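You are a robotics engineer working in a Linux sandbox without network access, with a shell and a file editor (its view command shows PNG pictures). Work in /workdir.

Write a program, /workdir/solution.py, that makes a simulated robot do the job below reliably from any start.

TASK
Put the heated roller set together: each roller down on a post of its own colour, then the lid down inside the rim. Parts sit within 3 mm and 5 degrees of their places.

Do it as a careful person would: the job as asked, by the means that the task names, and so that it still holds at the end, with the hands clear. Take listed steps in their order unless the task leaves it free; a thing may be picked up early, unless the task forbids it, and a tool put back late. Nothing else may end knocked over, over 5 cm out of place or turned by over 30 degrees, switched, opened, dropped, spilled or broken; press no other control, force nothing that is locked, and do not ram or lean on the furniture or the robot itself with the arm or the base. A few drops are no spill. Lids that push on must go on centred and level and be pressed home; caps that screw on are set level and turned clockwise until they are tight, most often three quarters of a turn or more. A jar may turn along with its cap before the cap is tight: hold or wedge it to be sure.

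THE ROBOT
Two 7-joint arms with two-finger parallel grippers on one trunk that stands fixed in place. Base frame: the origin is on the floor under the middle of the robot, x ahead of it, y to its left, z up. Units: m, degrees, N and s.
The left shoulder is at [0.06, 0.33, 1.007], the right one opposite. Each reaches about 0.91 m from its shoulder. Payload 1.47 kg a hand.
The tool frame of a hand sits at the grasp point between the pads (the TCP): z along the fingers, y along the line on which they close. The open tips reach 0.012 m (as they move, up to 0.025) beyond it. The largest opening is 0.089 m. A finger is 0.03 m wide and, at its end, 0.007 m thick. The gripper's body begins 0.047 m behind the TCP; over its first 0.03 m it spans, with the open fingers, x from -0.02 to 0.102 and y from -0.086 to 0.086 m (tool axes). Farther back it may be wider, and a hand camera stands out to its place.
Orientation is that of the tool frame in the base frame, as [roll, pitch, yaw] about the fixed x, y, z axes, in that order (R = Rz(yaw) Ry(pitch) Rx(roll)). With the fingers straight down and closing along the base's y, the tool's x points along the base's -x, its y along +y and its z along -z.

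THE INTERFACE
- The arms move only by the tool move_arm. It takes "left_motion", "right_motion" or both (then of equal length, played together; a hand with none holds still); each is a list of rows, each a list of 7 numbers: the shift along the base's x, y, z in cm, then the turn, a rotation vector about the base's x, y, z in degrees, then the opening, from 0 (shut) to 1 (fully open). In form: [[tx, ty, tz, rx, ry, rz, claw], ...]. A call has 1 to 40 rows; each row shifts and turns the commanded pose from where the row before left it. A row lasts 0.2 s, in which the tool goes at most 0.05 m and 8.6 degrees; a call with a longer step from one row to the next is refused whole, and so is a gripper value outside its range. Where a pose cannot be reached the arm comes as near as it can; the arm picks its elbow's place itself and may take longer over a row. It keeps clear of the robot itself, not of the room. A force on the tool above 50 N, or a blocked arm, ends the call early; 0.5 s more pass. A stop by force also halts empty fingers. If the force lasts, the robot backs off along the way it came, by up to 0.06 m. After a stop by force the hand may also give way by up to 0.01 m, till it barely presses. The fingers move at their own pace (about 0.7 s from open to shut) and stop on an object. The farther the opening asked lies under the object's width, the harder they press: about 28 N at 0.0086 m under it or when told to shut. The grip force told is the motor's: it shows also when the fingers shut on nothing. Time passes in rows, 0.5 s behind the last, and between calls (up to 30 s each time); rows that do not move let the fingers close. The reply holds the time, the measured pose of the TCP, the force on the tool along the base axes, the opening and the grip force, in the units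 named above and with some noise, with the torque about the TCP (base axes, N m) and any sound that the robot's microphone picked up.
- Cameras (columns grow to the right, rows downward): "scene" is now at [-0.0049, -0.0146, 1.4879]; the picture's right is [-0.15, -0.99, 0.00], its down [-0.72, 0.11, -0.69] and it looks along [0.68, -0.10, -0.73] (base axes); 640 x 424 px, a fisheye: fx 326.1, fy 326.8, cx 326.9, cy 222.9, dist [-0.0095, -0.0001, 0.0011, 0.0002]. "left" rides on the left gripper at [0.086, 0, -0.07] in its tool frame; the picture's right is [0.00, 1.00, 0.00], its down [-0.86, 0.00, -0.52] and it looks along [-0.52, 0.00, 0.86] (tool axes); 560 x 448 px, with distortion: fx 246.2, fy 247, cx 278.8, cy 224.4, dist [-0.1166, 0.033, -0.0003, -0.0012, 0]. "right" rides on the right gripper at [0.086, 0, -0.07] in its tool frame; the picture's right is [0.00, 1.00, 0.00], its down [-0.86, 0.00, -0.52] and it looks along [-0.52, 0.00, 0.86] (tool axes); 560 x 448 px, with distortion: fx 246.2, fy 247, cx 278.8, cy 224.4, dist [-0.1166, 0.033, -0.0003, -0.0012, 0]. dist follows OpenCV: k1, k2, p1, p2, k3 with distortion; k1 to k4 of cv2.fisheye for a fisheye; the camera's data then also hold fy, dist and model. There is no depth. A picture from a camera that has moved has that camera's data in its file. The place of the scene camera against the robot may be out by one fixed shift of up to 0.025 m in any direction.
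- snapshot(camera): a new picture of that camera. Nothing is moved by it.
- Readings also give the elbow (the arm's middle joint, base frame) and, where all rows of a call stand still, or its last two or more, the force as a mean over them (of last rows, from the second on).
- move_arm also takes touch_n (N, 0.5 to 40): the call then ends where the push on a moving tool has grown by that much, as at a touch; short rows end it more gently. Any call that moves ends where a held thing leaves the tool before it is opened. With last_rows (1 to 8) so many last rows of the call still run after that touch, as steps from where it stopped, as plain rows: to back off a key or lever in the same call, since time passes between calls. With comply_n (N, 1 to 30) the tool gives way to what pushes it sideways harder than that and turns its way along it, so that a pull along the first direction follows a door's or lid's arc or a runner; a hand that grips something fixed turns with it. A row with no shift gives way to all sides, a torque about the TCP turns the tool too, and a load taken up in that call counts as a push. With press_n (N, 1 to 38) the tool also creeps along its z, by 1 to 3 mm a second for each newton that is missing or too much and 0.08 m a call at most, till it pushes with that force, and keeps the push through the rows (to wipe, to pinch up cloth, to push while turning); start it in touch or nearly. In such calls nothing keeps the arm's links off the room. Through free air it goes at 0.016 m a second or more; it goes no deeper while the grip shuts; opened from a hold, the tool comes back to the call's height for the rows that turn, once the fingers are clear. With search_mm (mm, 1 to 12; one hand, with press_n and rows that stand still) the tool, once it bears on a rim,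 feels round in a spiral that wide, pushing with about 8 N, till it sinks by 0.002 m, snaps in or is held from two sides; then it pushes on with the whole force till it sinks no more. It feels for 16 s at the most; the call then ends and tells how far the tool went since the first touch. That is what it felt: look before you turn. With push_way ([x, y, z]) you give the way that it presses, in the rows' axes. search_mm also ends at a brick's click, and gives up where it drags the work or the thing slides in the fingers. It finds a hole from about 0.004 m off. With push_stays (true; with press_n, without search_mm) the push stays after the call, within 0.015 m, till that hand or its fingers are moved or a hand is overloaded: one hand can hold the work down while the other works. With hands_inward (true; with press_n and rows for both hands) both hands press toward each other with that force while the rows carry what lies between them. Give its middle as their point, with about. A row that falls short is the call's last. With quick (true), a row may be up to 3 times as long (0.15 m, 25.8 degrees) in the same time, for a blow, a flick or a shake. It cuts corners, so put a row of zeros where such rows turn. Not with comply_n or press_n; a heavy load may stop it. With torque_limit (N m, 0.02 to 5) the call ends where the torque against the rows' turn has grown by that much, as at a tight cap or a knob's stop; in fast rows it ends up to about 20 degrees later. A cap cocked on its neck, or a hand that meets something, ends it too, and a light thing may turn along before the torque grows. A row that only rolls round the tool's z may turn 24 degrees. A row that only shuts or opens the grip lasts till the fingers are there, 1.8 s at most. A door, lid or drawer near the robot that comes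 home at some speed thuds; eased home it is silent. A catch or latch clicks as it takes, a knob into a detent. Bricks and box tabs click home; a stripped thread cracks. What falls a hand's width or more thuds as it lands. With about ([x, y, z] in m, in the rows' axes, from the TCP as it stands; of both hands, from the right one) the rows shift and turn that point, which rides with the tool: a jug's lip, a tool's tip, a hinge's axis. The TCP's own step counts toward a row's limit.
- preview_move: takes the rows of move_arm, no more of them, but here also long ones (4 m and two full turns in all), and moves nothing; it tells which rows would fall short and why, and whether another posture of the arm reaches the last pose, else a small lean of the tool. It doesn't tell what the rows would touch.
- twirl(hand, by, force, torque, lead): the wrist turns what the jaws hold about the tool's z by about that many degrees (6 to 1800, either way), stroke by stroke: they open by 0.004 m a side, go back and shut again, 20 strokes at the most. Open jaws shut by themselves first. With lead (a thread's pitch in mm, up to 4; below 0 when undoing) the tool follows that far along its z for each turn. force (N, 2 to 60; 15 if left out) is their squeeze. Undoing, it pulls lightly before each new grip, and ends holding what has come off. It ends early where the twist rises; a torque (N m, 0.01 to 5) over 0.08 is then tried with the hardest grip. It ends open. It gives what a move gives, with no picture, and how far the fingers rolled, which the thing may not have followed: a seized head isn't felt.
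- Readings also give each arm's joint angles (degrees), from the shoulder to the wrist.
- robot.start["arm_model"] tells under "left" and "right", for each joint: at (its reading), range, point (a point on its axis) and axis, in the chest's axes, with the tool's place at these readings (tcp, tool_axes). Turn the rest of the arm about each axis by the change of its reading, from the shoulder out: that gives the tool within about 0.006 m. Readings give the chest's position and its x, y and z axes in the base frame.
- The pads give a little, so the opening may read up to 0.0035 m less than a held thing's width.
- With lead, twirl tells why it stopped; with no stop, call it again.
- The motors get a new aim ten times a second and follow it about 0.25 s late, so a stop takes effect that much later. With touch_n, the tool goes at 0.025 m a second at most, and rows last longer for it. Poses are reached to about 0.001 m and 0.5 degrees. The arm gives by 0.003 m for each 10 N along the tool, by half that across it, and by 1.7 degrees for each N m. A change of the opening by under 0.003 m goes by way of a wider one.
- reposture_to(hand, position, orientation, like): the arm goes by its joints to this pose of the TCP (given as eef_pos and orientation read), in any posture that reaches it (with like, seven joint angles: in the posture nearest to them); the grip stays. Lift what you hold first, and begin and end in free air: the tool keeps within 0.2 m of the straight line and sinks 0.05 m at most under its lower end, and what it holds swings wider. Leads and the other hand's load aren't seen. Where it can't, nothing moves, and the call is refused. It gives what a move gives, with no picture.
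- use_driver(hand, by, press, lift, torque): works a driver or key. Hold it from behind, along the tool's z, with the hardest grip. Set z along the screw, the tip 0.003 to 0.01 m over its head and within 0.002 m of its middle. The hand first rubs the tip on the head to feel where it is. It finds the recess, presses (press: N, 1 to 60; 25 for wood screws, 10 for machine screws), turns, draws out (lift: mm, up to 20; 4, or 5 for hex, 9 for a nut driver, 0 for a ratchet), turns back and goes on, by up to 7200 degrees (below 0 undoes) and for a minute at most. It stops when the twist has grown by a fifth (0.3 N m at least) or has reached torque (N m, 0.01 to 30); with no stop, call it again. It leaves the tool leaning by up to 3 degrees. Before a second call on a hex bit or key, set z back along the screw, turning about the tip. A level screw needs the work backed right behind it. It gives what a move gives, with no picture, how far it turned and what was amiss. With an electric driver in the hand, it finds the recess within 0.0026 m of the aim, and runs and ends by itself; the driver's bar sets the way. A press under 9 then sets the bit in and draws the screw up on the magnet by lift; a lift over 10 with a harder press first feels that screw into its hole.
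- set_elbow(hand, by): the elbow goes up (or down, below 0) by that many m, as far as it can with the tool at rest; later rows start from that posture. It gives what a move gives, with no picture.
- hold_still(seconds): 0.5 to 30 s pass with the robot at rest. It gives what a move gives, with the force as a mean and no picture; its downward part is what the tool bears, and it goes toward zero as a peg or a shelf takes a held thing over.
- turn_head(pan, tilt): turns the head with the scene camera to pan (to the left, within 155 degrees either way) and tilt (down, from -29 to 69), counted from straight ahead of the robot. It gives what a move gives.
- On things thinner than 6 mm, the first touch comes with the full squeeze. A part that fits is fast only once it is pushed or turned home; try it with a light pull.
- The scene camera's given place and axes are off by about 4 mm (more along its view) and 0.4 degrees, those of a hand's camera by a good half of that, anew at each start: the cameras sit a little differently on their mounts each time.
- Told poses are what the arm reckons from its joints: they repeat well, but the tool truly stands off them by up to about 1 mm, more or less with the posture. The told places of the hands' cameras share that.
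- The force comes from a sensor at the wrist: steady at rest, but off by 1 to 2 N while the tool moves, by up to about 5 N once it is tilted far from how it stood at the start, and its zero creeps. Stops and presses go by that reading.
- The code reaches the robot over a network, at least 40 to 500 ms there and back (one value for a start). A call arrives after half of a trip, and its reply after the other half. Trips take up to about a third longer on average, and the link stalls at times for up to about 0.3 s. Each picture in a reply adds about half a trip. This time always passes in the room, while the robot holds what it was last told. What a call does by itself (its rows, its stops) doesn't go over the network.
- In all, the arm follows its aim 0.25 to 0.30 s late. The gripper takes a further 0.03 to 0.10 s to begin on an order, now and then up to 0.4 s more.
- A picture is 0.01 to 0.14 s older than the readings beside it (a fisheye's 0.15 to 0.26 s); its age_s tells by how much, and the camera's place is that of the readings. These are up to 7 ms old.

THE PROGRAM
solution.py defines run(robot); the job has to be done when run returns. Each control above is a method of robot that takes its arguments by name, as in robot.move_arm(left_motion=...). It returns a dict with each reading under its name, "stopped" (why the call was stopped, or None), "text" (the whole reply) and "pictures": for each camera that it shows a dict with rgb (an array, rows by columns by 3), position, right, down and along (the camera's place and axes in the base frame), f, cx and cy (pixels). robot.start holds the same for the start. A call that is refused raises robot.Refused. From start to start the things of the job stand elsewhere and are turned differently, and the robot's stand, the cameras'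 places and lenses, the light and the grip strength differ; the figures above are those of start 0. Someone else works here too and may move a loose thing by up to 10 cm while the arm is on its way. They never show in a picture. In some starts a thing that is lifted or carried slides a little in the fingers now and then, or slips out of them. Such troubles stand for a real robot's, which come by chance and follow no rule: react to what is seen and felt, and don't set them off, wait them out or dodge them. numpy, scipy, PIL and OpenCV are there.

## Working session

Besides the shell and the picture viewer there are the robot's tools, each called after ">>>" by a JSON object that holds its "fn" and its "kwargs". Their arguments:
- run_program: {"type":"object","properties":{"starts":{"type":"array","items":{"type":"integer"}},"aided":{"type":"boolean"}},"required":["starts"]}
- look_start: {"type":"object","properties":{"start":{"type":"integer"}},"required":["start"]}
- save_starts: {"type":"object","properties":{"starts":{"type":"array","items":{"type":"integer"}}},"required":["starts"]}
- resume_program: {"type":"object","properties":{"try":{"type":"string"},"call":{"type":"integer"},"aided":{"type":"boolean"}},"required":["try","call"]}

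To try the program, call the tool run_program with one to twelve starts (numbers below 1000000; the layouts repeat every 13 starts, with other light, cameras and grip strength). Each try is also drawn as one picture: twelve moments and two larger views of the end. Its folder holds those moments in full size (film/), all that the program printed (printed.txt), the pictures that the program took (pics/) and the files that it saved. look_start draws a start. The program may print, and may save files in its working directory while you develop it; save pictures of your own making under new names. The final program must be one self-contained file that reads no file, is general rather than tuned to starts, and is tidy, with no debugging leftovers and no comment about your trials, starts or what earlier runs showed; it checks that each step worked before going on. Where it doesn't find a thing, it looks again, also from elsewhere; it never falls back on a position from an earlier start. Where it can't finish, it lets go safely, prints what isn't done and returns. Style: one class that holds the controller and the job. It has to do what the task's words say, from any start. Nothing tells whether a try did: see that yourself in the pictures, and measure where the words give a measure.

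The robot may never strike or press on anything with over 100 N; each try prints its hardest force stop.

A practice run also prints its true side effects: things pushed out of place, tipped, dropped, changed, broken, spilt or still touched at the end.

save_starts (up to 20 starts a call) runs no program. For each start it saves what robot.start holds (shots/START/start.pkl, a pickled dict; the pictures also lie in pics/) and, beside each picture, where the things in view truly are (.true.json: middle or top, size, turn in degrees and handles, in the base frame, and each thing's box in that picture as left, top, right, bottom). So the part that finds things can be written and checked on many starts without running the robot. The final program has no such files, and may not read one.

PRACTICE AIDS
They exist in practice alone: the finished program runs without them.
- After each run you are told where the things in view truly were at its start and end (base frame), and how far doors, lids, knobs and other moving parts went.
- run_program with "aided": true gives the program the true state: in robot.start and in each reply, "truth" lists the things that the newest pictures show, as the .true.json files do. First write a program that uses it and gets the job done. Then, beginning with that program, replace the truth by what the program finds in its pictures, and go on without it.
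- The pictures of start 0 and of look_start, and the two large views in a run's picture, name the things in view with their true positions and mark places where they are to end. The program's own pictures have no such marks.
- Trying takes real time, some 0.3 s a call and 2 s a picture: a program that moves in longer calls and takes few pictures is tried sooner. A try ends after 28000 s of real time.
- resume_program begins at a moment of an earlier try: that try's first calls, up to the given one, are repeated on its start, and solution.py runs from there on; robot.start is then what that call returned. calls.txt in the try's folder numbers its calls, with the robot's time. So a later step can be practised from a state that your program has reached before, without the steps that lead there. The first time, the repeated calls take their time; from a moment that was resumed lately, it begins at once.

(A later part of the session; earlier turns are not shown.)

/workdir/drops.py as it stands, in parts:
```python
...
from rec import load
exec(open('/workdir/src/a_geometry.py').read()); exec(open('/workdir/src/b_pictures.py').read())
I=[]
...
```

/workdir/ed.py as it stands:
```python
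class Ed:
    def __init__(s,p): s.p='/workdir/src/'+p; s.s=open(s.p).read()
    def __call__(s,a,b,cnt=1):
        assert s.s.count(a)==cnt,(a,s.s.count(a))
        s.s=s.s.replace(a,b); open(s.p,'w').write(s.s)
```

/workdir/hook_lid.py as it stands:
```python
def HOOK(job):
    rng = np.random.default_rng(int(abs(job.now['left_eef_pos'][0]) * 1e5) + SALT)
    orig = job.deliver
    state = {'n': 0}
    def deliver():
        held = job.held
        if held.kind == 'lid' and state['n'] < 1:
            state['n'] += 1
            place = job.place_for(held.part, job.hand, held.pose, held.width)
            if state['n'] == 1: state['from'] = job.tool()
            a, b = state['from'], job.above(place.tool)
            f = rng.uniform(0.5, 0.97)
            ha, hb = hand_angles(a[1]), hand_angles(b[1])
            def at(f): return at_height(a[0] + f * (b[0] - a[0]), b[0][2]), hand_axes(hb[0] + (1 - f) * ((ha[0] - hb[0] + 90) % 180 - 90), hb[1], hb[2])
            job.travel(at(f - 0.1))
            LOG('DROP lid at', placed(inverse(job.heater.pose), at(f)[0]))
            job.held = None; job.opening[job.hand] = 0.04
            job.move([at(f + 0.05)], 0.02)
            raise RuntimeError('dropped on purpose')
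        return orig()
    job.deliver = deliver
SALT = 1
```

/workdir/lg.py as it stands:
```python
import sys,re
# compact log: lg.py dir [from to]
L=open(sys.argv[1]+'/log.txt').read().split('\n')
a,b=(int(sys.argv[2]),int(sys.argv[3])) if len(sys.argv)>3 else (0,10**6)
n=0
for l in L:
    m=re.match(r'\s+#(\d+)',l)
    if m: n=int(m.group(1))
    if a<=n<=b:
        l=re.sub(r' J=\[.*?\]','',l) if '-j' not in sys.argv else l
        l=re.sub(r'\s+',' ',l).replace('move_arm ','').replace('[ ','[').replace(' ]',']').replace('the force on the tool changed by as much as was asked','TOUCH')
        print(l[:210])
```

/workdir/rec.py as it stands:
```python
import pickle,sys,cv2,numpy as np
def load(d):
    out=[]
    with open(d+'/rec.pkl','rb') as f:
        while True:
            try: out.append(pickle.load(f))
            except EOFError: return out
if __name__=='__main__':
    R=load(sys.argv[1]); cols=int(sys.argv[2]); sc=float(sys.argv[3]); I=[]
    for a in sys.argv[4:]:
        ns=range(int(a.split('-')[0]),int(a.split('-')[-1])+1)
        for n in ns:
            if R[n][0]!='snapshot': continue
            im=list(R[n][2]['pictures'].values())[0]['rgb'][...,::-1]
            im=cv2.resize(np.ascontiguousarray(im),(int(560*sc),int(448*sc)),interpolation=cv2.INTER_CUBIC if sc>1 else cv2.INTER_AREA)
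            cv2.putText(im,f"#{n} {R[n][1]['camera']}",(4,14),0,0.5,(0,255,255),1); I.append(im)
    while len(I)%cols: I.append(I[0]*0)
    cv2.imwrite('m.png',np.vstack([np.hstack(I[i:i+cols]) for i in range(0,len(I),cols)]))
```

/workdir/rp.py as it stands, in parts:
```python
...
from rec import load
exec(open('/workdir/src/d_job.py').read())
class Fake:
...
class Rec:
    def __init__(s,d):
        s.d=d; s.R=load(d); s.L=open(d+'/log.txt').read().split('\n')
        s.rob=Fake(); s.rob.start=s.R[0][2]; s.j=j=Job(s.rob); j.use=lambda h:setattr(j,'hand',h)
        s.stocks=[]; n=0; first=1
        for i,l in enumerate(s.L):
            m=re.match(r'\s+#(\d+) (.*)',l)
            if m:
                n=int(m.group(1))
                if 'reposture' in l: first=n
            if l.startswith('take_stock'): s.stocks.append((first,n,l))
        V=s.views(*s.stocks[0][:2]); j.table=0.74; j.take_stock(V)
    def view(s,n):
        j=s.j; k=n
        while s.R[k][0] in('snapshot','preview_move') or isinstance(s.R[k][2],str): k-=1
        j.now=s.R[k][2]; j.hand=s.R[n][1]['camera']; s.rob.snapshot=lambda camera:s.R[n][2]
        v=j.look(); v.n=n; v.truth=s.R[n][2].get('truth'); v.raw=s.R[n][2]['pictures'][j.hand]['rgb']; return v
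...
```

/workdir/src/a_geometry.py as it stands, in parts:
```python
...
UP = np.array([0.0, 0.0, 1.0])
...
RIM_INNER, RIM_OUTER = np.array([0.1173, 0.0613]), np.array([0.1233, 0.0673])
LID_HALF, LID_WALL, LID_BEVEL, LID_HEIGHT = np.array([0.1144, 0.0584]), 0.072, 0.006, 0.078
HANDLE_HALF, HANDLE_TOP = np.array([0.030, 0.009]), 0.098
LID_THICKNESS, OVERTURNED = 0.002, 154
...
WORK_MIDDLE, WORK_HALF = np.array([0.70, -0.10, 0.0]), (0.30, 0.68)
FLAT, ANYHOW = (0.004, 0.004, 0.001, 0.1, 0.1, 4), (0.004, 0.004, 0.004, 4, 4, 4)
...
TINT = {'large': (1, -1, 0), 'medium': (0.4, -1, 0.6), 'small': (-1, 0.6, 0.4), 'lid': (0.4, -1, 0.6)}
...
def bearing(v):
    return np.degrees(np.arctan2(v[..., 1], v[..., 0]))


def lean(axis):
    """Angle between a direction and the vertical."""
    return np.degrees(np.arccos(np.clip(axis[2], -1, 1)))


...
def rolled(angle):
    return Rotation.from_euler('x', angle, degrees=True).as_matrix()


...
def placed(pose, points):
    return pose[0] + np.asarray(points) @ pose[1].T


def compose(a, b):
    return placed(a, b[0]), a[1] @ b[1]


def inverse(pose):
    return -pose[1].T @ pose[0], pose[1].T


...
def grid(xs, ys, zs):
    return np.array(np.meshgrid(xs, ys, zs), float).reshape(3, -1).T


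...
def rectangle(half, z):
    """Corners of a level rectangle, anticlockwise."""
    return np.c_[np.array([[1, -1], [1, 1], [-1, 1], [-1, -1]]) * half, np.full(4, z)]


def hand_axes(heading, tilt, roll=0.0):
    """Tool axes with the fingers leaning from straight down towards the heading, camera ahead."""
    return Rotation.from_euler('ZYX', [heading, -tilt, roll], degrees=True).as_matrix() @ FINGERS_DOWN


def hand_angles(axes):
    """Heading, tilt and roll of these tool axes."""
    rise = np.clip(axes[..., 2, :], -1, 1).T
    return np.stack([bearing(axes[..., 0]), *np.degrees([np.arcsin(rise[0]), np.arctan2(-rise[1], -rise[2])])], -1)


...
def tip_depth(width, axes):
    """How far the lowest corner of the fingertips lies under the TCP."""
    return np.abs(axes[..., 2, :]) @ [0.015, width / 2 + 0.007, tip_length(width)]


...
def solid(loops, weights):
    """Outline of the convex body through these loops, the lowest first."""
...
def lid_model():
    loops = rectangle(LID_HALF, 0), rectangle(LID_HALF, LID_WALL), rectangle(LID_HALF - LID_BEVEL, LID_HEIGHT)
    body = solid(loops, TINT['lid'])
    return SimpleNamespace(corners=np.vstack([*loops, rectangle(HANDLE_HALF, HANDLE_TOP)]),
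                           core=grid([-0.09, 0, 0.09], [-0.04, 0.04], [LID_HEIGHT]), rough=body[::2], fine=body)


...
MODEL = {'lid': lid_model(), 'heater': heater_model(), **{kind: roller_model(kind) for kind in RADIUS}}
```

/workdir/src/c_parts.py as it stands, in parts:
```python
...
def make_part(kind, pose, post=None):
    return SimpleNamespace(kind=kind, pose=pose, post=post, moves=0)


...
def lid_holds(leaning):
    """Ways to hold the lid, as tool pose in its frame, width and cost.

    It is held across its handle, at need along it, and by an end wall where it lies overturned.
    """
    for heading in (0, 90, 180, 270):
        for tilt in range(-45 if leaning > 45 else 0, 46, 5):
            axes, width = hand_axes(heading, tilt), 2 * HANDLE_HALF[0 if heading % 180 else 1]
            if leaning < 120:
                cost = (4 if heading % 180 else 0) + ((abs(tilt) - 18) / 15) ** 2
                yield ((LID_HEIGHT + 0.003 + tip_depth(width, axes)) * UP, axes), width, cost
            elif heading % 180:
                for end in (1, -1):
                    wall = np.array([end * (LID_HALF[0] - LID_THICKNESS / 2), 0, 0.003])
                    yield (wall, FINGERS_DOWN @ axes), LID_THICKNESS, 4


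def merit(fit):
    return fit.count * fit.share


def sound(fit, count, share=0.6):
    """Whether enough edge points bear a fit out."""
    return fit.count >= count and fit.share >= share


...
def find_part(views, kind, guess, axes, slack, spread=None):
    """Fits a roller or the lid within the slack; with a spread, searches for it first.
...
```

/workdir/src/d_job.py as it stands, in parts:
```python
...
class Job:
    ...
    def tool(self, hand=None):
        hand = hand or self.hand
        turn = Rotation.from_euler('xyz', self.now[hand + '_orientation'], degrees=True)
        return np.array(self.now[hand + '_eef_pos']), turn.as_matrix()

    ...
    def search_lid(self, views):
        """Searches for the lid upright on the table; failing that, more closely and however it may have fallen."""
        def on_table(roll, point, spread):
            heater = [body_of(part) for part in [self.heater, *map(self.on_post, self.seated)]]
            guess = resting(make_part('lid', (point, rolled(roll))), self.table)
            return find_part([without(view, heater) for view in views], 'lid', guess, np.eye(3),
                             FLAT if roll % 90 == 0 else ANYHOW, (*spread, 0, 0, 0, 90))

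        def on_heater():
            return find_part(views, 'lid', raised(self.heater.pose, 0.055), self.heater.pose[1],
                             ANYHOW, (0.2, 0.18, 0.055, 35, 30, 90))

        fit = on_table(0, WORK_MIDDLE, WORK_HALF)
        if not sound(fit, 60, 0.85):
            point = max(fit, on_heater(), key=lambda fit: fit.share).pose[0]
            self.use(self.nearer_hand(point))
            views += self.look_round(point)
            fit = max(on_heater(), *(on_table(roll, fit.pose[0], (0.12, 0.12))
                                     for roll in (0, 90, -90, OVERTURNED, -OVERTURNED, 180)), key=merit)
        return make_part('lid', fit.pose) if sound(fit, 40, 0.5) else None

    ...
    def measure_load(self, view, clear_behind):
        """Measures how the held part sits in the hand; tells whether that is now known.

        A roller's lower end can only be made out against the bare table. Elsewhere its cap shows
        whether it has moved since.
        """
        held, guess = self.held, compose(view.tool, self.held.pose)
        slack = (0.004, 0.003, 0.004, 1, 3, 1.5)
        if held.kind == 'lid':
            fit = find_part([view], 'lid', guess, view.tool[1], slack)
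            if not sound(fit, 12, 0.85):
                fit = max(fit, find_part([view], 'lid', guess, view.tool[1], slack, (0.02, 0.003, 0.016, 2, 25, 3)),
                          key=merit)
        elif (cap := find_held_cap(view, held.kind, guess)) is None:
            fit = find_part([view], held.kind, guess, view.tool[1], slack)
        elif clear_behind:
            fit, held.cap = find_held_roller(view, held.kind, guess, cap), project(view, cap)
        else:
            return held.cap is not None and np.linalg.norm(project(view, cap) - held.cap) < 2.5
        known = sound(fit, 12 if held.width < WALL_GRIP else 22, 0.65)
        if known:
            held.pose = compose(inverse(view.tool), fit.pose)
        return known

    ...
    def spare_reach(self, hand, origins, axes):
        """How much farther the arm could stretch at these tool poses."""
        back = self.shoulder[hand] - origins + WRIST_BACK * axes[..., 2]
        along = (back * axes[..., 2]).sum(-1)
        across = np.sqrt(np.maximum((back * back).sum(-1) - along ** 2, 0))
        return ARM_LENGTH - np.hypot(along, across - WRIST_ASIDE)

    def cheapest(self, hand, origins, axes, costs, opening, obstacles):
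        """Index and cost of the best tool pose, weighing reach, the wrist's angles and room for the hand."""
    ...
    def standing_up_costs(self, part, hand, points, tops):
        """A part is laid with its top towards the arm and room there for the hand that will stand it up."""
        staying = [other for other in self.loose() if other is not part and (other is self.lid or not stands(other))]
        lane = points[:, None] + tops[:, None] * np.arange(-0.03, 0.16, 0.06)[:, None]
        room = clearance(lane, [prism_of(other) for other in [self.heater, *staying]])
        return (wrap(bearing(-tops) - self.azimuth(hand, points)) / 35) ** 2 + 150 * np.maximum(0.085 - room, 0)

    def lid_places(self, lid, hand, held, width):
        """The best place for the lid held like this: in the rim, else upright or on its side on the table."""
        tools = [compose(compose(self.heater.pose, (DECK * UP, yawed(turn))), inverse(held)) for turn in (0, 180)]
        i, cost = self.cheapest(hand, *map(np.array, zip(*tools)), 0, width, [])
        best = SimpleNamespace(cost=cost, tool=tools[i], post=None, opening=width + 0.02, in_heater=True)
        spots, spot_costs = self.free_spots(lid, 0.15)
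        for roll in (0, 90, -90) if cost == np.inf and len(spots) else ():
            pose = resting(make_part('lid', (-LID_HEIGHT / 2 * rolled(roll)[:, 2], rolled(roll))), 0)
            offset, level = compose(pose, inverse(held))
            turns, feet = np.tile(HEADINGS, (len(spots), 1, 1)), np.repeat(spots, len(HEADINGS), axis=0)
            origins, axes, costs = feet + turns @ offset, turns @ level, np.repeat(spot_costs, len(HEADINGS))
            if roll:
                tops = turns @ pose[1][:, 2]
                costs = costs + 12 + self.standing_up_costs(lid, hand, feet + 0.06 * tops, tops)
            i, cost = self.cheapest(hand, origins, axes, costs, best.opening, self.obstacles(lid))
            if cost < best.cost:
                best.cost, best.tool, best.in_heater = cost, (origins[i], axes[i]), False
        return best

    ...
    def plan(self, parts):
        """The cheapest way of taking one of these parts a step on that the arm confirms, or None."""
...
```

```bash
cd /workdir; cat > e1.py <<'EOF'
from ed import Ed
rep=Ed('a_geometry.py')
rep("0.072, 0.006, 0.078","0.072, 0.002, 0.074")
rep("""    body = solid(loops, TINT['lid'])
    return SimpleNamespace(corners=np.vstack([*loops, rectangle(HANDLE_HALF, HANDLE_TOP)]),
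                           core=grid([-0.09, 0, 0.09], [-0.04, 0.04], [LID_HEIGHT]), rough=body[::2], fine=body)
""","""    handle = rectangle(HANDLE_HALF, LID_HEIGHT), rectangle(HANDLE_HALF, HANDLE_TOP)
    body = solid(loops, TINT['lid'])
    return SimpleNamespace(corners=np.vstack(loops + handle), core=grid([-0.09, 0, 0.09], [-0.04, 0.04], [LID_WALL]),
                           rough=body[::2], fine=body, with_handle=np.vstack([body, solid(handle, TINT['lid'])]))
""")
rep=Ed('c_parts.py')
rep("(LID_HEIGHT + 0.003 + tip_depth(width, axes))","(LID_HEIGHT + 0.005 + tip_depth(width, axes))")
rep=Ed('d_job.py')
rep("""        fit = on_table(0, WORK_MIDDLE, WORK_HALF)
        if not sound(fit, 60, 0.85):
""","""        def merit_with_handle(fit):
            return merit(fit_pose([(view, MODEL['lid'].with_handle) for view in views], fit.pose, FLAT, (0.0015,)))

        fit = on_table(0, WORK_MIDDLE, WORK_HALF)
        if not sound(fit, 60, 0.75):
""")
rep("""-OVERTURNED, 180)), key=merit)""","""-OVERTURNED, 180)), key=merit_with_handle)""")
rep("""                fit = max(fit, find_part([view], 'lid', guess, view.tool[1], slack, (0.02, 0.003, 0.016, 2, 25, 3)),
                          key=merit)
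""","""                slid = find_part([view], 'lid', guess, view.tool[1], slack, (0.02, 0.003, 0.016, 2, 25, 3))
                fit = slid if merit(slid) > 1.25 * merit(fit) else fit
""")
rep("""        i, cost = self.cheapest(hand, *map(np.array, zip(*tools)), 0, width, [])
""","""        rim_in_view = hand_angles(tools[0][1])[1] > -15
        i, cost = self.cheapest(hand, *map(np.array, zip(*tools)), 0 if rim_in_view else np.inf, width, [])
""")
EOF
python e1.py; cat > t23.py <<'EOF'
from rp import *
fp=find_part
def show(p):
    if not p: print('no plan'); return
    pose=compose(p.place.tool,compose(inverse(p.tool),p.part.pose))
    print(p.hand,round(p.cost,1),'grasp',p.tool[0],hand_angles(p.tool[1]),'w',p.width,'-> heater' if p.place.in_heater else '->',p.place.tool[0],hand_angles(p.place.tool[1]),'lid',pose[0],'lean',round(lean(pose[1][:,2])),round(bearing(pose[1][:,2])))
    return pose
for d,k in [a.split(':') for a in sys.argv[1:]]:
    r=Rec('runs/'+d); j=r.j; j.look_round=lambda p:[]; j.seated=set(range(8)); j.rollers=[]
    n=r.stocks[int(k)][1]; V=[r.view(q) for q in [q for q in range(n+1) if r.R[q][0]=='snapshot'][-11:]]
    fq=fit_pose
    def fit_pose(s,*a):
        f=fq(s,*a)
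        if s[0][1] is MODEL['lid'].with_handle: print('   ',f.count,round(f.share,2),placed(f.pose,0.049*UP)*1000,f.pose[1][:,2])
        return f
    j.lid=j.search_lid(V); fit_pose=fq
    print([ (t['centre'],t['tilt']) for v in V for t in v.truth if 'lid' in t['name']][-1])
    j.hand='right'
    for k in range(4):
        p=j.plan([j.lid]); pose=show(p)
        if not p or p.place.in_heater: break
        j.lid=make_part('lid',pose)
EOF
for d in 018_start3 018_start5 018_start8 017_start5; do grep -n take_stock runs/$d/log.txt | sed 's/table=.*lid=/lid=/' | cat -n | head -8; done
```

```text
     1	22:take_stock [6.1s] True lid=[ 0.6624 -0.6261  0.7402] ax[-0. -0.  1.] yaw41.4
     2	291:take_stock [4.5s] True lid=[ 0.613  -0.5504  0.74  ] ax[-0. -0.  1.] yaw42.2
     3	350:take_stock [21.1s] True lid=[ 0.7062 -0.5839  0.8325] ax[-0.141 -0.396 -0.908] yaw-19.9
     4	410:take_stock [19.8s] True lid=[ 0.7068 -0.5847  0.8324] ax[-0.144 -0.392 -0.908] yaw-20.0
     5	473:take_stock [21.7s] True lid=[ 0.6165 -0.6657  0.7947] ax[0.709 0.705 0.   ] yaw-45.1
     6	510:take_stock [19.5s] True lid=[ 0.6165 -0.6657  0.795 ] ax[0.707 0.707 0.   ] yaw-45.0
     7	547:take_stock [19.0s] True lid=[ 0.6165 -0.6657  0.795 ] ax[0.708 0.706 0.   ] yaw-45.1
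     1	22:take_stock [6.2s] True lid=[ 0.6503 -0.4499  0.7395] ax[0. 0. 1.] yaw45.0
     2	309:take_stock [22.9s] True lid=[ 0.7014 -0.4626  0.8308] ax[-0.234 -0.377 -0.896] yaw-31.5
     3	372:take_stock [19.6s] True lid=[ 0.634  -0.5424  0.795 ] ax[0.709 0.706 0.   ] yaw-45.1
     4	409:take_stock [20.0s] True lid=[ 0.6339 -0.5422  0.795 ] ax[0.709 0.705 0.   ] yaw-45.1
     5	446:take_stock [21.3s] True lid=[ 0.6339 -0.5425  0.7949] ax[0.708 0.706 0.   ] yaw-45.1
     1	36:take_stock [24.3s] True lid=[ 0.708  -0.3923  0.7398] ax[-0. -0.  1.] yaw-65.7
     2	165:take_stock [7.1s] True lid=[ 0.7083 -0.3921  0.7399] ax[-0. -0.  1.] yaw-65.7
     3	280:take_stock [24.2s] True lid=[ 0.7081 -0.3922  0.7399] ax[-0. -0.  1.] yaw-65.7
     4	461:take_stock [21.5s] True lid=[ 0.6621 -0.4032  0.8321] ax[-0.034  0.452 -0.891] yaw4.1
     5	519:take_stock [19.3s] True lid=[ 0.5038 -0.3227  0.8321] ax[ 0.105 -0.416 -0.903] yaw14.1
     6	579:take_stock [19.6s] True lid=[ 0.5036 -0.319   0.8321] ax[ 0.112 -0.414 -0.903] yaw14.8
     7	642:take_stock [20.2s] True lid=[ 0.653  -0.503   0.7957] ax[-0.257  0.966  0.   ] yaw14.9
     8	713:take_stock [22.5s] True lid=[ 0.653  -0.5034  0.7982] ax[-0.251  0.968 -0.   ] yaw14.5
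     1	22:take_stock [7.8s] True lid=[ 0.6502 -0.4499  0.7394] ax[0. 0. 1.] yaw45.0
     2	73:take_stock [9.4s] True lid=[ 0.6501 -0.4499  0.7395] ax[0. 0. 1.] yaw45.1
     3	388:take_stock [20.8s] True lid=[ 0.6434 -0.4162  0.8316] ax[ 0.053 -0.429 -0.902] yaw7.2
     4	437:take_stock [16.6s] True lid=[ 0.5799 -0.5239  0.8367] ax[-0.165 -0.128 -0.978] yaw-49.5
     5	480:take_stock [17.8s] False lid=None
     6	511:take_stock [32.2s] False lid=None
     7	547:take_stock [25.9s] True lid=[ 0.5822 -0.5243  0.8361] ax[-0.183 -0.157 -0.971] yaw-49.7
     8	590:take_stock [23.1s] False lid=None
```

```bash
cd /workdir; sed -i 's/j.table=0.74; j.take_stock(V)/j.table=0.74; j.look_round=lambda p:[]; j.take_stock(V)/' rp.py; (python t23.py 018_start3:4 018_start3:2 018_start5:2 > o1.txt 2>&1 &  python t23.py 018_start8:6 018_start8:4 017_start5:3 > o2.txt 2>&1; wait); cat o1.txt o2.txt
```

```text
([0.635, -0.649, 0.799], 90)
right 17.7 grasp [ 0.6  -0.69  0.8 ] [44.96 60.    0.03] w 0.06 -> [ 0.64 -0.67  0.84] [-120.  -30.    0.] lid [ 0.64 -0.67  0.74] lean 0 -1
right 0.1 grasp [ 0.64 -0.67  0.85] [-30.  20.   0.] w 0.018 -> heater [ 0.71 -0.36  0.89] [-17.37  20.06   0.02] lid [ 0.71 -0.36  0.78] lean 0 -179
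([0.699, -0.605, 0.788], 154)
right 34.2 grasp [ 0.6  -0.55  0.83] [-109.88  -10.18    0.11] w 0.002 -> [ 0.59 -0.54  0.8 ] [-135.   55.    0.] lid [ 0.67 -0.61  0.8 ] lean 90 -135
right 17.7 grasp [ 0.59 -0.69  0.8 ] [45. 60.  0.] w 0.06 -> [ 0.64 -0.67  0.84] [-120.  -30.   -0.] lid [ 0.64 -0.67  0.74] lean 0 -123
right 0.1 grasp [ 0.64 -0.67  0.85] [-30.  20.  -0.] w 0.018 -> heater [ 0.71 -0.36  0.89] [-17.37  20.06   0.02] lid [ 0.71 -0.36  0.78] lean 0 -179
([0.652, -0.525, 0.799], 90)
right 16.0 grasp [ 0.61 -0.56  0.8 ] [44.81 60.03  0.01] w 0.06 -> [ 0.63 -0.47  0.84] [-67.5 -30.    0. ] lid [ 0.63 -0.47  0.74] lean 0 -8
right 0.5 grasp [ 0.63 -0.47  0.85] [22.5 20.  -0. ] w 0.018 -> heater [ 0.68 -0.2   0.89] [-4.16 19.97  0.01] lid [ 0.68 -0.2   0.78] lean 0 -18
([0.641, -0.456, 0.799], 90)
right 15.6 grasp [ 0.63 -0.4   0.8 ] [-75.16  60.    -0.03] w 0.06 -> [ 0.64 -0.44  0.84] [-67.5 -30.   -0. ] lid [ 0.64 -0.44  0.74] lean 0 -112
right 0.5 grasp [ 0.64 -0.44  0.85] [22.5 20.  -0. ] w 0.018 -> heater [ 0.62 -0.06  0.89] [ 7.01 19.96  0.07] lid [ 0.62 -0.06  0.78] lean 0 -51
([0.509, -0.344, 0.788], 154)
right 33.3 grasp [ 0.39 -0.35  0.83] [-75.92  -9.62   0.03] w 0.002 -> [ 0.57 -0.32  0.8 ] [-127.5   55.     0. ] lid [ 0.67 -0.39  0.8 ] lean 90 -128
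right 15.4 grasp [ 0.6  -0.47  0.8 ] [52.5 60.   0. ] w 0.06 -> [ 0.64 -0.34  0.84] [-52.5 -30.    0. ] lid [ 0.64 -0.34  0.74] lean 0 68
right 0.6 grasp [ 0.64 -0.34  0.85] [37.5 20.   0. ] w 0.018 -> heater [ 0.62 -0.06  0.89] [ 7.01 19.96  0.07] lid [ 0.62 -0.06  0.78] lean 0 -51
([0.576, -0.527, 0.789], 180)
right 36.8 grasp [ 0.5  -0.44  0.84] [ 40.33 -29.99   0.  ] w 0.002 -> [ 0.54 -0.51  0.8 ] [60. 60.  0.] lid [ 0.64 -0.57  0.8 ] lean 90 60
no plan
```

```bash
cd /workdir; cat > e1.py <<'EOF'
from ed import Ed
rep=Ed('d_job.py')
rep("""                tops = turns @ pose[1][:, 2]
                costs = costs + 12 + self.standing_up_costs(lid, hand, feet + 0.06 * tops, tops)
""","""                tops, next_axes = turns @ pose[1][:, 2], turns @ hand_axes(roll, 60)
                spare = self.spare_reach(hand, feet + 0.07 * tops + 0.175 * UP, next_axes)
                costs = costs + 12 + 20 * (spare < 0.02) + self.standing_up_costs(lid, hand, feet + 0.06 * tops, tops)
""")
EOF
python e1.py; python - <<'EOF'
from T import *
print(rolled(90)[:,2], bearing(-rolled(90)[:,2]))
EOF
(python t23.py 018_start3:2 > o1.txt 2>&1 &  python t23.py 017_start5:3 > o2.txt 2>&1; wait); cat o1.txt o2.txt; python build.py --debug hook_lid.py
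```

```text
[ 0. -1.  0.] 90.0
([0.699, -0.605, 0.788], 154)
right 34.2 grasp [ 0.6  -0.55  0.83] [-109.88  -10.18    0.11] w 0.002 -> [ 0.59 -0.54  0.8 ] [-135.   55.    0.] lid [ 0.67 -0.61  0.8 ] lean 90 -135
right 17.7 grasp [ 0.59 -0.69  0.8 ] [45. 60.  0.] w 0.06 -> [ 0.64 -0.67  0.84] [-120.  -30.   -0.] lid [ 0.64 -0.67  0.74] lean 0 -123
right 0.1 grasp [ 0.64 -0.67  0.85] [-30.  20.  -0.] w 0.018 -> heater [ 0.71 -0.36  0.89] [-17.37  20.06   0.02] lid [ 0.71 -0.36  0.78] lean 0 -179
([0.576, -0.527, 0.789], 180)
right 37.1 grasp [ 0.5  -0.44  0.84] [ 40.33 -39.99   0.  ] w 0.002 -> [ 0.52 -0.59  0.8 ] [97.5 50.   0. ] lid [ 0.64 -0.58  0.8 ] lean 90 98
right 16.1 grasp [ 0.62 -0.48  0.8 ] [-82.5  60.   -0. ] w 0.06 -> [ 0.66 -0.47  0.84] [ 52.5 -30.   -0. ] lid [ 0.66 -0.47  0.74] lean 0 -24
right 0.3 grasp [ 0.66 -0.47  0.85] [-37.5  20.    0. ] w 0.018 -> heater [ 0.68 -0.2   0.89] [-4.19 19.98 -0.  ] lid [ 0.68 -0.2   0.78] lean 0 1
1630 lines
```

>>> {"fn": "run_program", "kwargs": {"starts": [3,5,8], "aided": true}}

```text
start 3: the program ran to its end; ended at 848 s after 408 calls; force stops 0; side effects: none; picture: runs/019_start3/film.png
truly, at the start (base frame, m): roller heater middle [0.715, -0.361, 0.785], turned 163.0 degrees; large roller middle [0.563, 0.072, 0.771], turned 155.0 degrees; large roller middle [0.791, -0.042, 0.771], turned 74.0 degrees; medium roller middle [0.527, -0.309, 0.771], turned 150.0 degrees; medium roller middle [0.675, -0.213, 0.771], turned 10.0 degrees; medium roller middle [0.635, -0.02, 0.771], turned -3.0 degrees; medium roller middle [0.538, -0.073, 0.771], turned 175.0 degrees; small roller middle [0.675, 0.068, 0.771], turned 90.0 degrees; small roller middle [0.558, -0.178, 0.771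], turned -101.0 degrees; heater lid middle [0.663, -0.628, 0.789], turned 41.0 degrees
truly, at the end (base frame, m): roller heater middle [0.715, -0.361, 0.785], turned 163.0 degrees; large roller middle [0.786, -0.415, 0.813], turned 110.0 degrees; large roller middle [0.804, -0.361, 0.813], turned 104.0 degrees; medium roller middle [0.733, -0.398, 0.813], turned 137.0 degrees; medium roller middle [0.68, -0.382, 0.813], turned -13.0 degrees; medium roller middle [0.697, -0.328, 0.813], turned -34.0 degrees; medium roller middle [0.75, -0.345, 0.813], turned 145.0 degrees; small roller middle [0.626, -0.365, 0.813], turned 60.0 degrees; small roller middle [0.642, -0.312, 0.813], turned -116.0 degrees; heater lid middle [0.715, -0.364, 0.831], turned -17.0 degrees
Looking again, because dropped on purpose
Looking again, because the arm fell short
Looking again, because the arm fell short
Looking again, because the lid is not where it was
Looking again, because the arm fell short
The set is put together.

start 5: the program ran to its end; ended at 734 s after 334 calls; force stops 0; side effects: none; picture: runs/019_start5/film.png
truly, at the start (base frame, m): roller heater middle [0.678, -0.205, 0.785], turned -4.0 degrees; large roller middle [0.785, -0.037, 0.771], turned -132.0 degrees; large roller middle [0.575, 0.066, 0.771], turned 143.0 degrees; medium roller middle [0.544, 0.138, 0.771], turned 170.0 degrees; medium roller middle [0.689, 0.193, 0.771], turned -111.0 degrees; medium roller middle [0.719, -0.051, 0.771], turned 23.0 degrees; medium roller middle [0.582, 0.003, 0.771], turned 20.0 degrees; small roller middle [0.723, 0.131, 0.771], turned -81.0 degrees; small roller middle [0.571, -0.051, 0.771], turned 74.0 degrees; heater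 lid middle [0.651, -0.45, 0.789], turned -135.0 degrees
truly, at the end (base frame, m): roller heater middle [0.678, -0.205, 0.785], turned -4.0 degrees; large roller middle [0.597, -0.168, 0.813], turned -144.0 degrees; large roller middle [0.593, -0.224, 0.813], turned 148.0 degrees; medium roller middle [0.705, -0.232, 0.813], turned 134.0 degrees; medium roller middle [0.709, -0.176, 0.813], turned -153.0 degrees; medium roller middle [0.653, -0.172, 0.813], turned 15.0 degrees; medium roller middle [0.649, -0.228, 0.813], turned -34.0 degrees; small roller middle [0.765, -0.18, 0.813], turned -103.0 degrees; small roller middle [0.76, -0.236, 0.813], turned 51.0 degrees; heater lid middle [0.68, -0.202, 0.831], turned -4.0 degrees
Looking again, because the large roller slipped out of the fingers
Looking again, because the large roller slipped out of the fingers
Looking again, because dropped on purpose
The set is put together.

start 8: the program ran to its end; ended at 675 s after 332 calls; force stops 0; side effects: none; picture: runs/019_start8/film.png
truly, at the start (base frame, m): roller heater middle [0.619, -0.067, 0.785], turned 7.0 degrees; large roller middle [0.751, 0.16, 0.771], turned 140.0 degrees; large roller middle [0.735, 0.316, 0.771], turned -63.0 degrees; medium roller middle [0.617, 0.203, 0.771], turned 166.0 degrees; medium roller middle [0.603, -0.215, 0.771], turned -176.0 degrees; medium roller middle [0.832, -0.005, 0.771], turned -121.0 degrees; medium roller middle [0.62, 0.127, 0.771], turned -170.0 degrees; small roller middle [0.542, 0.255, 0.771], turned 30.0 degrees; small roller middle [0.851, -0.137, 0.771], turned 9.0 degrees; heater lid middle [0.708, -0.393, 0.789], turned -66.0 degrees
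truly, at the end (base frame, m): roller heater middle [0.619, -0.067, 0.785], turned 7.0 degrees; large roller middle [0.533, -0.046, 0.813], turned 80.0 degrees; large roller middle [0.539, -0.102, 0.813], turned -97.0 degrees; medium roller middle [0.595, -0.095, 0.813], turned 163.0 degrees; medium roller middle [0.644, -0.032, 0.813], turned -161.0 degrees; medium roller middle [0.588, -0.039, 0.813], turned -44.0 degrees; medium roller middle [0.651, -0.089, 0.813], turned -148.0 degrees; small roller middle [0.706, -0.081, 0.813], turned 1.0 degrees; small roller middle [0.699, -0.025, 0.813], turned 16.0 degrees; heater lid middle [0.619, -0.064, 0.831], turned -173.0 degrees
Looking again, because the medium roller slipped out of the fingers
Looking again, because dropped on purpose
The set is put together.
```

```bash
cd /workdir; cp -r src src_v4b; python lg.py runs/019_start3 -j | sed -n '/DROP/,$p' | grep -v -E "find_heater|snap" | grep -B7 -A3 RAISED | cut -c1-230; grep -E "let_go_in_heater.*lid_on=True" runs/019*/log.txt; grep -h -B3 -E "let_go_in_heater.*lid_on=True" runs/019*/log.txt | grep -E "track|find_part"
```

```text
 #221 t=438.2 right rows=3 -> [0.5954 -0.6872 0.7958] [45.2 60.1 0.] w=0.0600 F=[0.0, 0.5, -0.2] J=[84, -96, -98, 79, -34, 60, -83] 
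pick [0.0s] True part=[0.6687 -0.6137 0.7969] ax[-0.707 -0.708 0.] yaw-45.0 held=[0.0527 0.0002 0.0895] ax[-0.498 -0.003 -0.867] yaw90.1
 #222 t=440.0 right rows=6 -> [0.5952 -0.6873 0.915] [45.2 60. -0.] w=0.0600 F=[0.2, 0.4, -2.3] J=[83, -87, -91, 81, -30, 65, -75] 
 find_part lid n=1 count=51 share=0.76 [0.668 -0.6145 0.9178] ax[-0.707 -0.707 -0.01] yaw-45.0
 find_part lid n=1 count=51 share=0.76 [0.6681 -0.6146 0.9178] ax[-0.707 -0.707 -0.01] yaw-45.0
measure_load [0.2s] True clear=True held=[0.0539 0.0004 0.0877] ax[-0.508 -0.003 -0.861] yaw90.1 cap=None
 #224 t=445.8 right rows=30 -> [0.63 -0.6687 0.969] [-81.1 -9.1 0.2] w=0.0600 F=[-0.1, 0.6, -2.2] J=[138, -62, -140, 24, -27, 103, 56] 
deliver RAISED RuntimeError('the arm fell short')
 #225 t=451.4 right rows=25 -> [0.5952 -0.6869 0.9134] [45.2 60.1 -0.2] w=0.0600 F=[0.2, 0.6, -2.4] J=[84, -75, -103, 83, -11, 60, -85] 
 #226 t=457.4 right rows=25 touch -> [0.5959 -0.6867 0.796] [45.5 60. -0.1] w=0.0600 F=[0.7, 0.5, -0.3] J=[87, -85, -109, 80, -16, 56, -92] stopped in row 25 (right hand): TOUCH; the commanded pose now lies on 
 #227 t=458.8 hold_still right rows=0 -> [0.5958 -0.6867 0.796] [45.5 60.1 -0.1] w=0.0600 F=[0.7, 0.5, -0.1] J=[87, -85, -109, 80, -16, 56, -92] 
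--
 #260 t=534.0 right rows=3 -> [0.5969 -0.6877 0.7987] [44.8 60.3 0.8] w=0.0600 F=[-0.1, 1.2, 2.4] J=[-42, 57, -16, 75, 74, 83, -132] 
pick [0.1s] True part=[0.6695 -0.6141 0.7978] ax[-0.701 -0.713 0.] yaw-44.5 held=[0.0505 0.0002 0.0903] ax[-0.495 0. -0.869] yaw89.7
 #261 t=535.8 right rows=6 -> [0.5967 -0.6877 0.9158] [44.8 60. 0.8] w=0.0600 F=[0.2, 1.2, -1.9] J=[-41, 45, -16, 77, 70, 87, -123] 
 find_part lid n=1 count=52 share=0.76 [0.6691 -0.614 0.9157] ax[-0.702 -0.712 0.] yaw-44.6
 find_part lid n=1 count=50 share=0.75 [0.6701 -0.6148 0.9155] ax[-0.698 -0.716 0.001] yaw-44.3
measure_load [0.2s] True clear=True held=[0.0515 -0. 0.0896] ax[-0.5 -0.002 -0.866] yaw89.8 cap=None
 #263 t=542.2 right rows=30 -> [0.628 -0.6716 0.9722] [-83.2 -9.7 0.8] w=0.0600 F=[0.2, 1.4, -1.6] J=[-31, 64, -21, 18, 26, 106, 48] 
deliver RAISED RuntimeError('the arm fell short')
 #264 t=547.4 right rows=23 -> [0.5959 -0.6874 0.9159] [44.7 60.2 0.7] w=0.0600 F=[-0.1, 1.1, -2.0] J=[-54, 43, 3, 78, 59, 80, -120] 
 #265 t=553.0 right rows=25 touch -> [0.5965 -0.6875 0.7988] [44.8 60.5 0.6] w=0.0600 F=[-0.2, 1.8, 2.0] J=[-54, 55, 4, 76, 60, 74, -129] 
feel [0.0s] short=4.1mm
--
 #290 t=603.5 right rows=10 -> [0.6444 -0.3589 0.9338] [-2.9 35.2 0.3] w=0.0884 F=[0.1, 1.4, -0.1] J=[1, 8, -3, 130, 3, 8, -3] 
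 #292 t=606.2 right rows=10 -> [0.6769 -0.4215 0.9318] [57.1 19.8 -0.1] w=0.0884 F=[0.1, 1.3, -0.2] J=[-23, 27, 10, 90, 17, 57, -79] 
track_heater [0.0s] [0.7147 -0.3628 0.7402] ax[0.001 0.001 1.] yaw162.8
 #294 preview 'every row is in reach'
plan [0.1s] lid [0.6292 -0.6557 0.7406] ax[-0. -0. 1.] yaw-45.0 right cost=0.2 grasp=[0.6292 -0.6557 0.8481] [-45. 20. 0.] open=0.046 post=None place=[0.7148 -0.3627 0.8897] [-17.2 20. -0.1]
 #295 t=610.6 right rows=16 -> [0.6294 -0.655 0.8981] [-44.9 20.1 0.1] w=0.0456 F=[0.3, 1.4, -0.3] J=[-9, 29, -23, 99, 8, 35, 12] 
 find_part lid n=1 count=0 share=0.00 [0.6292 -0.6557 0.7406] ax[-0. -0. 1.] yaw-45.0
pick RAISED RuntimeError('the lid is not where it was')
 #297 t=612.3 right rows=4 -> [0.6289 -0.655 0.9725] [-44.9 19.9 -0.] w=0.0456 F=[0.2, 1.3, 0.0] J=[-8, 24, -24, 93, 6, 46, 13] 
 #298 t=613.9 reposture_to right rows=0 -> [0.4798 -0.4195 1.0275] [-0.1 10.3 -0.] w=0.0456 F=[0.0, 1.9, -0.3] J=[18, -20, -28, 127, -9, 60, -5] 
 #299 t=615.5 right rows=5 -> [0.6002 -0.4501 1.04] [0. 24.5 0.1] w=0.0887 F=[-0.1, 1.4, -0.4] J=[20, -3, -34, 116, 6, 42, -18] 
--
 #327 t=682.9 right rows=3 -> [0.5979 -0.6861 0.7965] [45.1 59.9 0.3] w=0.0600 F=[0.5, 1.7, 0.0] J=[-66, 57, 23, 78, 45, 65, -124] 
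pick [0.1s] True part=[0.6704 -0.6125 0.7964] ax[-0.703 -0.711 0.001] yaw-44.7 held=[0.0517 -0.0001 0.0894] ax[-0.501 -0.001 -0.865] yaw89.9
 #328 t=684.7 right rows=6 -> [0.5985 -0.6864 0.916] [45.1 59.7 0.3] w=0.0600 F=[0.5, 1.7, -2.0] J=[-68, 45, 24, 79, 46, 72, -115] 
 find_part lid n=1 count=51 share=0.76 [0.6702 -0.614 0.9179] ax[-0.703 -0.711 0.002] yaw-44.7
 find_part lid n=1 count=52 share=0.78 [0.6704 -0.6141 0.9179] ax[-0.702 -0.712 0.002] yaw-44.6
measure_load [0.2s] True clear=True held=[0.053 0.0001 0.0871] ax[-0.503 -0. -0.864] yaw89.9 cap=None
 #330 t=690.3 right rows=30 -> [0.6299 -0.6674 0.9677] [-82.1 -9.7 0.1] w=0.0600 F=[0.4, 1.3, -2.1] J=[-32, 62, -7, 22, 13, 103, 49] 
deliver RAISED RuntimeError('the arm fell short')
 #331 t=696.8 right rows=24 -> [0.5984 -0.6863 0.9146] [45.3 60.2 0.1] w=0.0600 F=[0.6, 1.4, -1.5] J=[-79, 51, 42, 80, 32, 65, -109] 
 #332 t=702.7 right rows=25 touch -> [0.5988 -0.6864 0.7963] [45.2 60.4 0.2] w=0.0600 F=[1.0, 1.4, 0.4] J=[-76, 63, 39, 79, 30, 59, -117] stopped in row 25 (right hand): TOUCH; the commanded pose now lies on th
 #333 t=704.1 hold_still right rows=0 -> [0.5978 -0.6858 0.7965] [45.1 60.1 0.2] w=0.0600 F=[0.5, 1.9, 0.0] J=[-76, 62, 39, 79, 30, 59, -117] 
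runs/019_start3/log.txt:let_go_in_heater [0.1s] seated=[0, 1, 2, 3, 4, 5, 6, 7] lid_on=True lid=[ 0.7145 -0.3631  0.7819] ax[0.002 0.    1.   ] yaw-17.1
runs/019_start5/log.txt:let_go_in_heater [0.1s] seated=[0, 1, 2, 3, 4, 5, 6, 7] lid_on=True lid=[ 0.6789 -0.2022  0.7818] ax[ 0.001 -0.     1.   ] yaw175.9
runs/019_start8/log.txt:let_go_in_heater [0.1s] seated=[0, 1, 2, 3, 4, 5, 6, 7] lid_on=True lid=[ 0.6189 -0.0631  0.7823] ax[-0.002  0.004  1.   ] yaw-172.9
track_heater [0.0s] [ 0.714  -0.3625  0.7398] ax[0.004 0.002 1.   ] yaw162.8
    find_part lid n=1 count=74 share=1.00 [ 0.7145 -0.3631  0.7819] ax[0.002 0.    1.   ] yaw-17.1
track_heater [0.0s] [ 0.6779 -0.2028  0.7392] ax[0.004 0.002 1.   ] yaw-4.2
    find_part lid n=1 count=74 share=1.00 [ 0.6789 -0.2022  0.7818] ax[ 0.001 -0.     1.   ] yaw175.9
track_heater [0.1s] [ 0.6186 -0.0632  0.7397] ax[0.001 0.004 1.   ] yaw7.1
    find_part lid n=1 count=74 share=1.00 [ 0.6189 -0.0631  0.7823] ax[-0.002  0.004  1.   ] yaw-172.9
```

```bash
cd /workdir; grep -h -E "find_part lid n=(8|11)|take_stock" runs/019_start3/log.txt | sed 's/table=.*lid=/lid=/' | cut -c1-130 | tail -42; echo; for d in runs/014* runs/016* runs/019*; do grep -h -E "find_part lid n=8 " $d/log.txt | head -1 | awk '{printf "%s %s; ", $4, $5}'; done
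```

```text
    find_part lid n=8 count=51 share=0.61 [ 0.6272 -0.6556  0.7406] ax[ 0. -0.  1.] yaw-45.1
    find_part lid n=8 count=68 share=0.28 [ 0.7938 -0.334   0.7997] ax[-0.234 -0.652  0.721] yaw167.7
    find_part lid n=11 count=93 share=0.28 [ 0.7934 -0.3443  0.789 ] ax[-0.22  -0.608  0.763] yaw165.3
    find_part lid n=11 count=84 share=0.28 [ 0.657  -0.662   0.7395] ax[-0. -0.  1.] yaw-44.9
    find_part lid n=11 count=230 share=0.82 [ 0.6671 -0.6131  0.7969] ax[-0.705 -0.71   0.   ] yaw-44.8
    find_part lid n=11 count=222 share=0.79 [ 0.6156 -0.6652  0.797 ] ax[0.705 0.709 0.   ] yaw-44.8
    find_part lid n=11 count=83 share=0.24 [ 0.6439 -0.6376  0.8365] ax[-0.337 -0.339 -0.878] yaw-44.9
    find_part lid n=11 count=76 share=0.23 [ 0.6257 -0.6525  0.8399] ax[ 0.274  0.235 -0.933] yaw-45.5
    find_part lid n=11 count=87 share=0.29 [ 0.6379 -0.6575  0.8382] ax[ 0.  0. -1.] yaw-44.9
take_stock [18.8s] True lid=[ 0.6671 -0.6131  0.7969] ax[-0.705 -0.71   0.   ] yaw-44.8
    find_part lid n=8 count=104 share=0.74 [ 0.6283 -0.6557  0.7403] ax[ 0. -0.  1.] yaw-44.9
    find_part lid n=8 count=77 share=0.28 [ 0.7982 -0.365   0.8086] ax[-0.435 -0.227  0.871] yaw-177.5
    find_part lid n=11 count=140 share=0.29 [ 0.7907 -0.3758  0.7666] ax[0.025 0.335 0.942] yaw161.3
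    find_part lid n=11 count=71 share=0.19 [ 0.6452 -0.6588  0.7405] ax[ 0. -0.  1.] yaw-44.7
    find_part lid n=11 count=284 share=0.81 [ 0.6686 -0.6136  0.7983] ax[-0.702 -0.712  0.   ] yaw-44.6
    find_part lid n=11 count=285 share=0.81 [ 0.6168 -0.6657  0.7973] ax[0.703 0.712 0.   ] yaw-44.6
    find_part lid n=11 count=119 share=0.30 [ 0.6543 -0.6225  0.8373] ax[-0.259 -0.31  -0.915] yaw-43.1
    find_part lid n=11 count=116 share=0.32 [ 0.6189 -0.6616  0.8366] ax[ 0.303  0.278 -0.911] yaw-44.8
    find_part lid n=11 count=106 share=0.31 [ 0.626  -0.6483  0.8385] ax[ 0. -0. -1.] yaw-44.7
take_stock [18.4s] True lid=[ 0.6686 -0.6136  0.7983] ax[-0.702 -0.712  0.   ] yaw-44.6
    find_part lid n=8 count=107 share=0.75 [ 0.6292 -0.6557  0.7406] ax[-0. -0.  1.] yaw-45.0
take_stock [4.0s] True lid=[ 0.6292 -0.6557  0.7406] ax[-0. -0.  1.] yaw-45.0
    find_part lid n=8 count=49 share=0.58 [ 0.6285 -0.6547  0.7405] ax[ 0. -0.  1.] yaw-44.7
    find_part lid n=8 count=63 share=0.24 [ 0.7906 -0.3499  0.7838] ax[-0.183 -0.544  0.819] yaw171.1
    find_part lid n=11 count=71 share=0.26 [ 0.7595 -0.2974  0.8219] ax[-0.346 -0.616  0.708] yaw-106.7
    find_part lid n=11 count=91 share=0.30 [ 0.6604 -0.6628  0.7402] ax[ 0. -0.  1.] yaw-44.7
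    find_part lid n=11 count=240 share=0.86 [ 0.6687 -0.6126  0.7969] ax[-0.701 -0.713  0.   ] yaw-44.5
    find_part lid n=11 count=227 share=0.81 [ 0.617  -0.6647  0.7973] ax[0.701 0.713 0.   ] yaw-44.5
    find_part lid n=11 count=85 share=0.25 [ 0.6453 -0.6366  0.8373] ax[-0.334 -0.337 -0.88 ] yaw-44.6
    find_part lid n=11 count=75 share=0.23 [ 0.6265 -0.6505  0.8392] ax[ 0.279  0.226 -0.933] yaw-45.5
    find_part lid n=11 count=102 share=0.35 [ 0.6405 -0.6575  0.8383] ax[ 0.  0. -1.] yaw-44.6
take_stock [19.2s] True lid=[ 0.6687 -0.6126  0.7969] ax[-0.701 -0.713  0.   ] yaw-44.5
    find_part lid n=8 count=105 share=0.74 [ 0.6289 -0.6552  0.7402] ax[ 0. -0.  1.] yaw-44.9
    find_part lid n=8 count=103 share=0.33 [ 0.7323 -0.3002  0.8157] ax[-0.219 -0.646  0.731] yaw97.3
    find_part lid n=11 count=82 share=0.20 [ 0.7936 -0.3403  0.7966] ax[-0.256 -0.657  0.709] yaw168.0
    find_part lid n=11 count=75 share=0.21 [ 0.6462 -0.6589  0.7405] ax[-0. -0.  1.] yaw-44.6
    find_part lid n=11 count=283 share=0.81 [ 0.6695 -0.6132  0.7981] ax[-0.702 -0.712  0.   ] yaw-44.6
    find_part lid n=11 count=295 share=0.84 [ 0.6177 -0.6654  0.7971] ax[0.702 0.712 0.   ] yaw-44.6
    find_part lid n=11 count=116 share=0.28 [ 0.655  -0.6225  0.8372] ax[-0.251 -0.307 -0.918] yaw-43.1
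    find_part lid n=11 count=119 share=0.33 [ 0.6191 -0.6618  0.8355] ax[ 0.305  0.299 -0.904] yaw-44.7
    find_part lid n=11 count=108 share=0.31 [ 0.627  -0.6481  0.8385] ax[ 0.  0. -1.] yaw-44.7
take_stock [17.9s] True lid=[ 0.6695 -0.6132  0.7981] ax[-0.702 -0.712  0.   ] yaw-44.6

count=142 share=0.97; count=253 share=0.90; count=187 share=0.87; count=115 share=0.90; count=198 share=0.96; count=201 share=0.94; count=141 share=0.89; count=156 share=0.96; count=130 share=0.84; count=98 share=0.90; count=150 share=0.91; count=193 share=0.93; count=198 share=0.90; count=142 share=0.88; count=228 share=0.81; count=204 share=0.93; count=118 share=0.92; count=202 share=0.97; count=189 share=0.88; count=144 share=0.92; count=161 share=0.98; count=152 share=0.92; count=103 share=0.97; count=157 share=0.94; count=102 share=0.93; count=208 share=0.96; count=238 share=0.84; 
```

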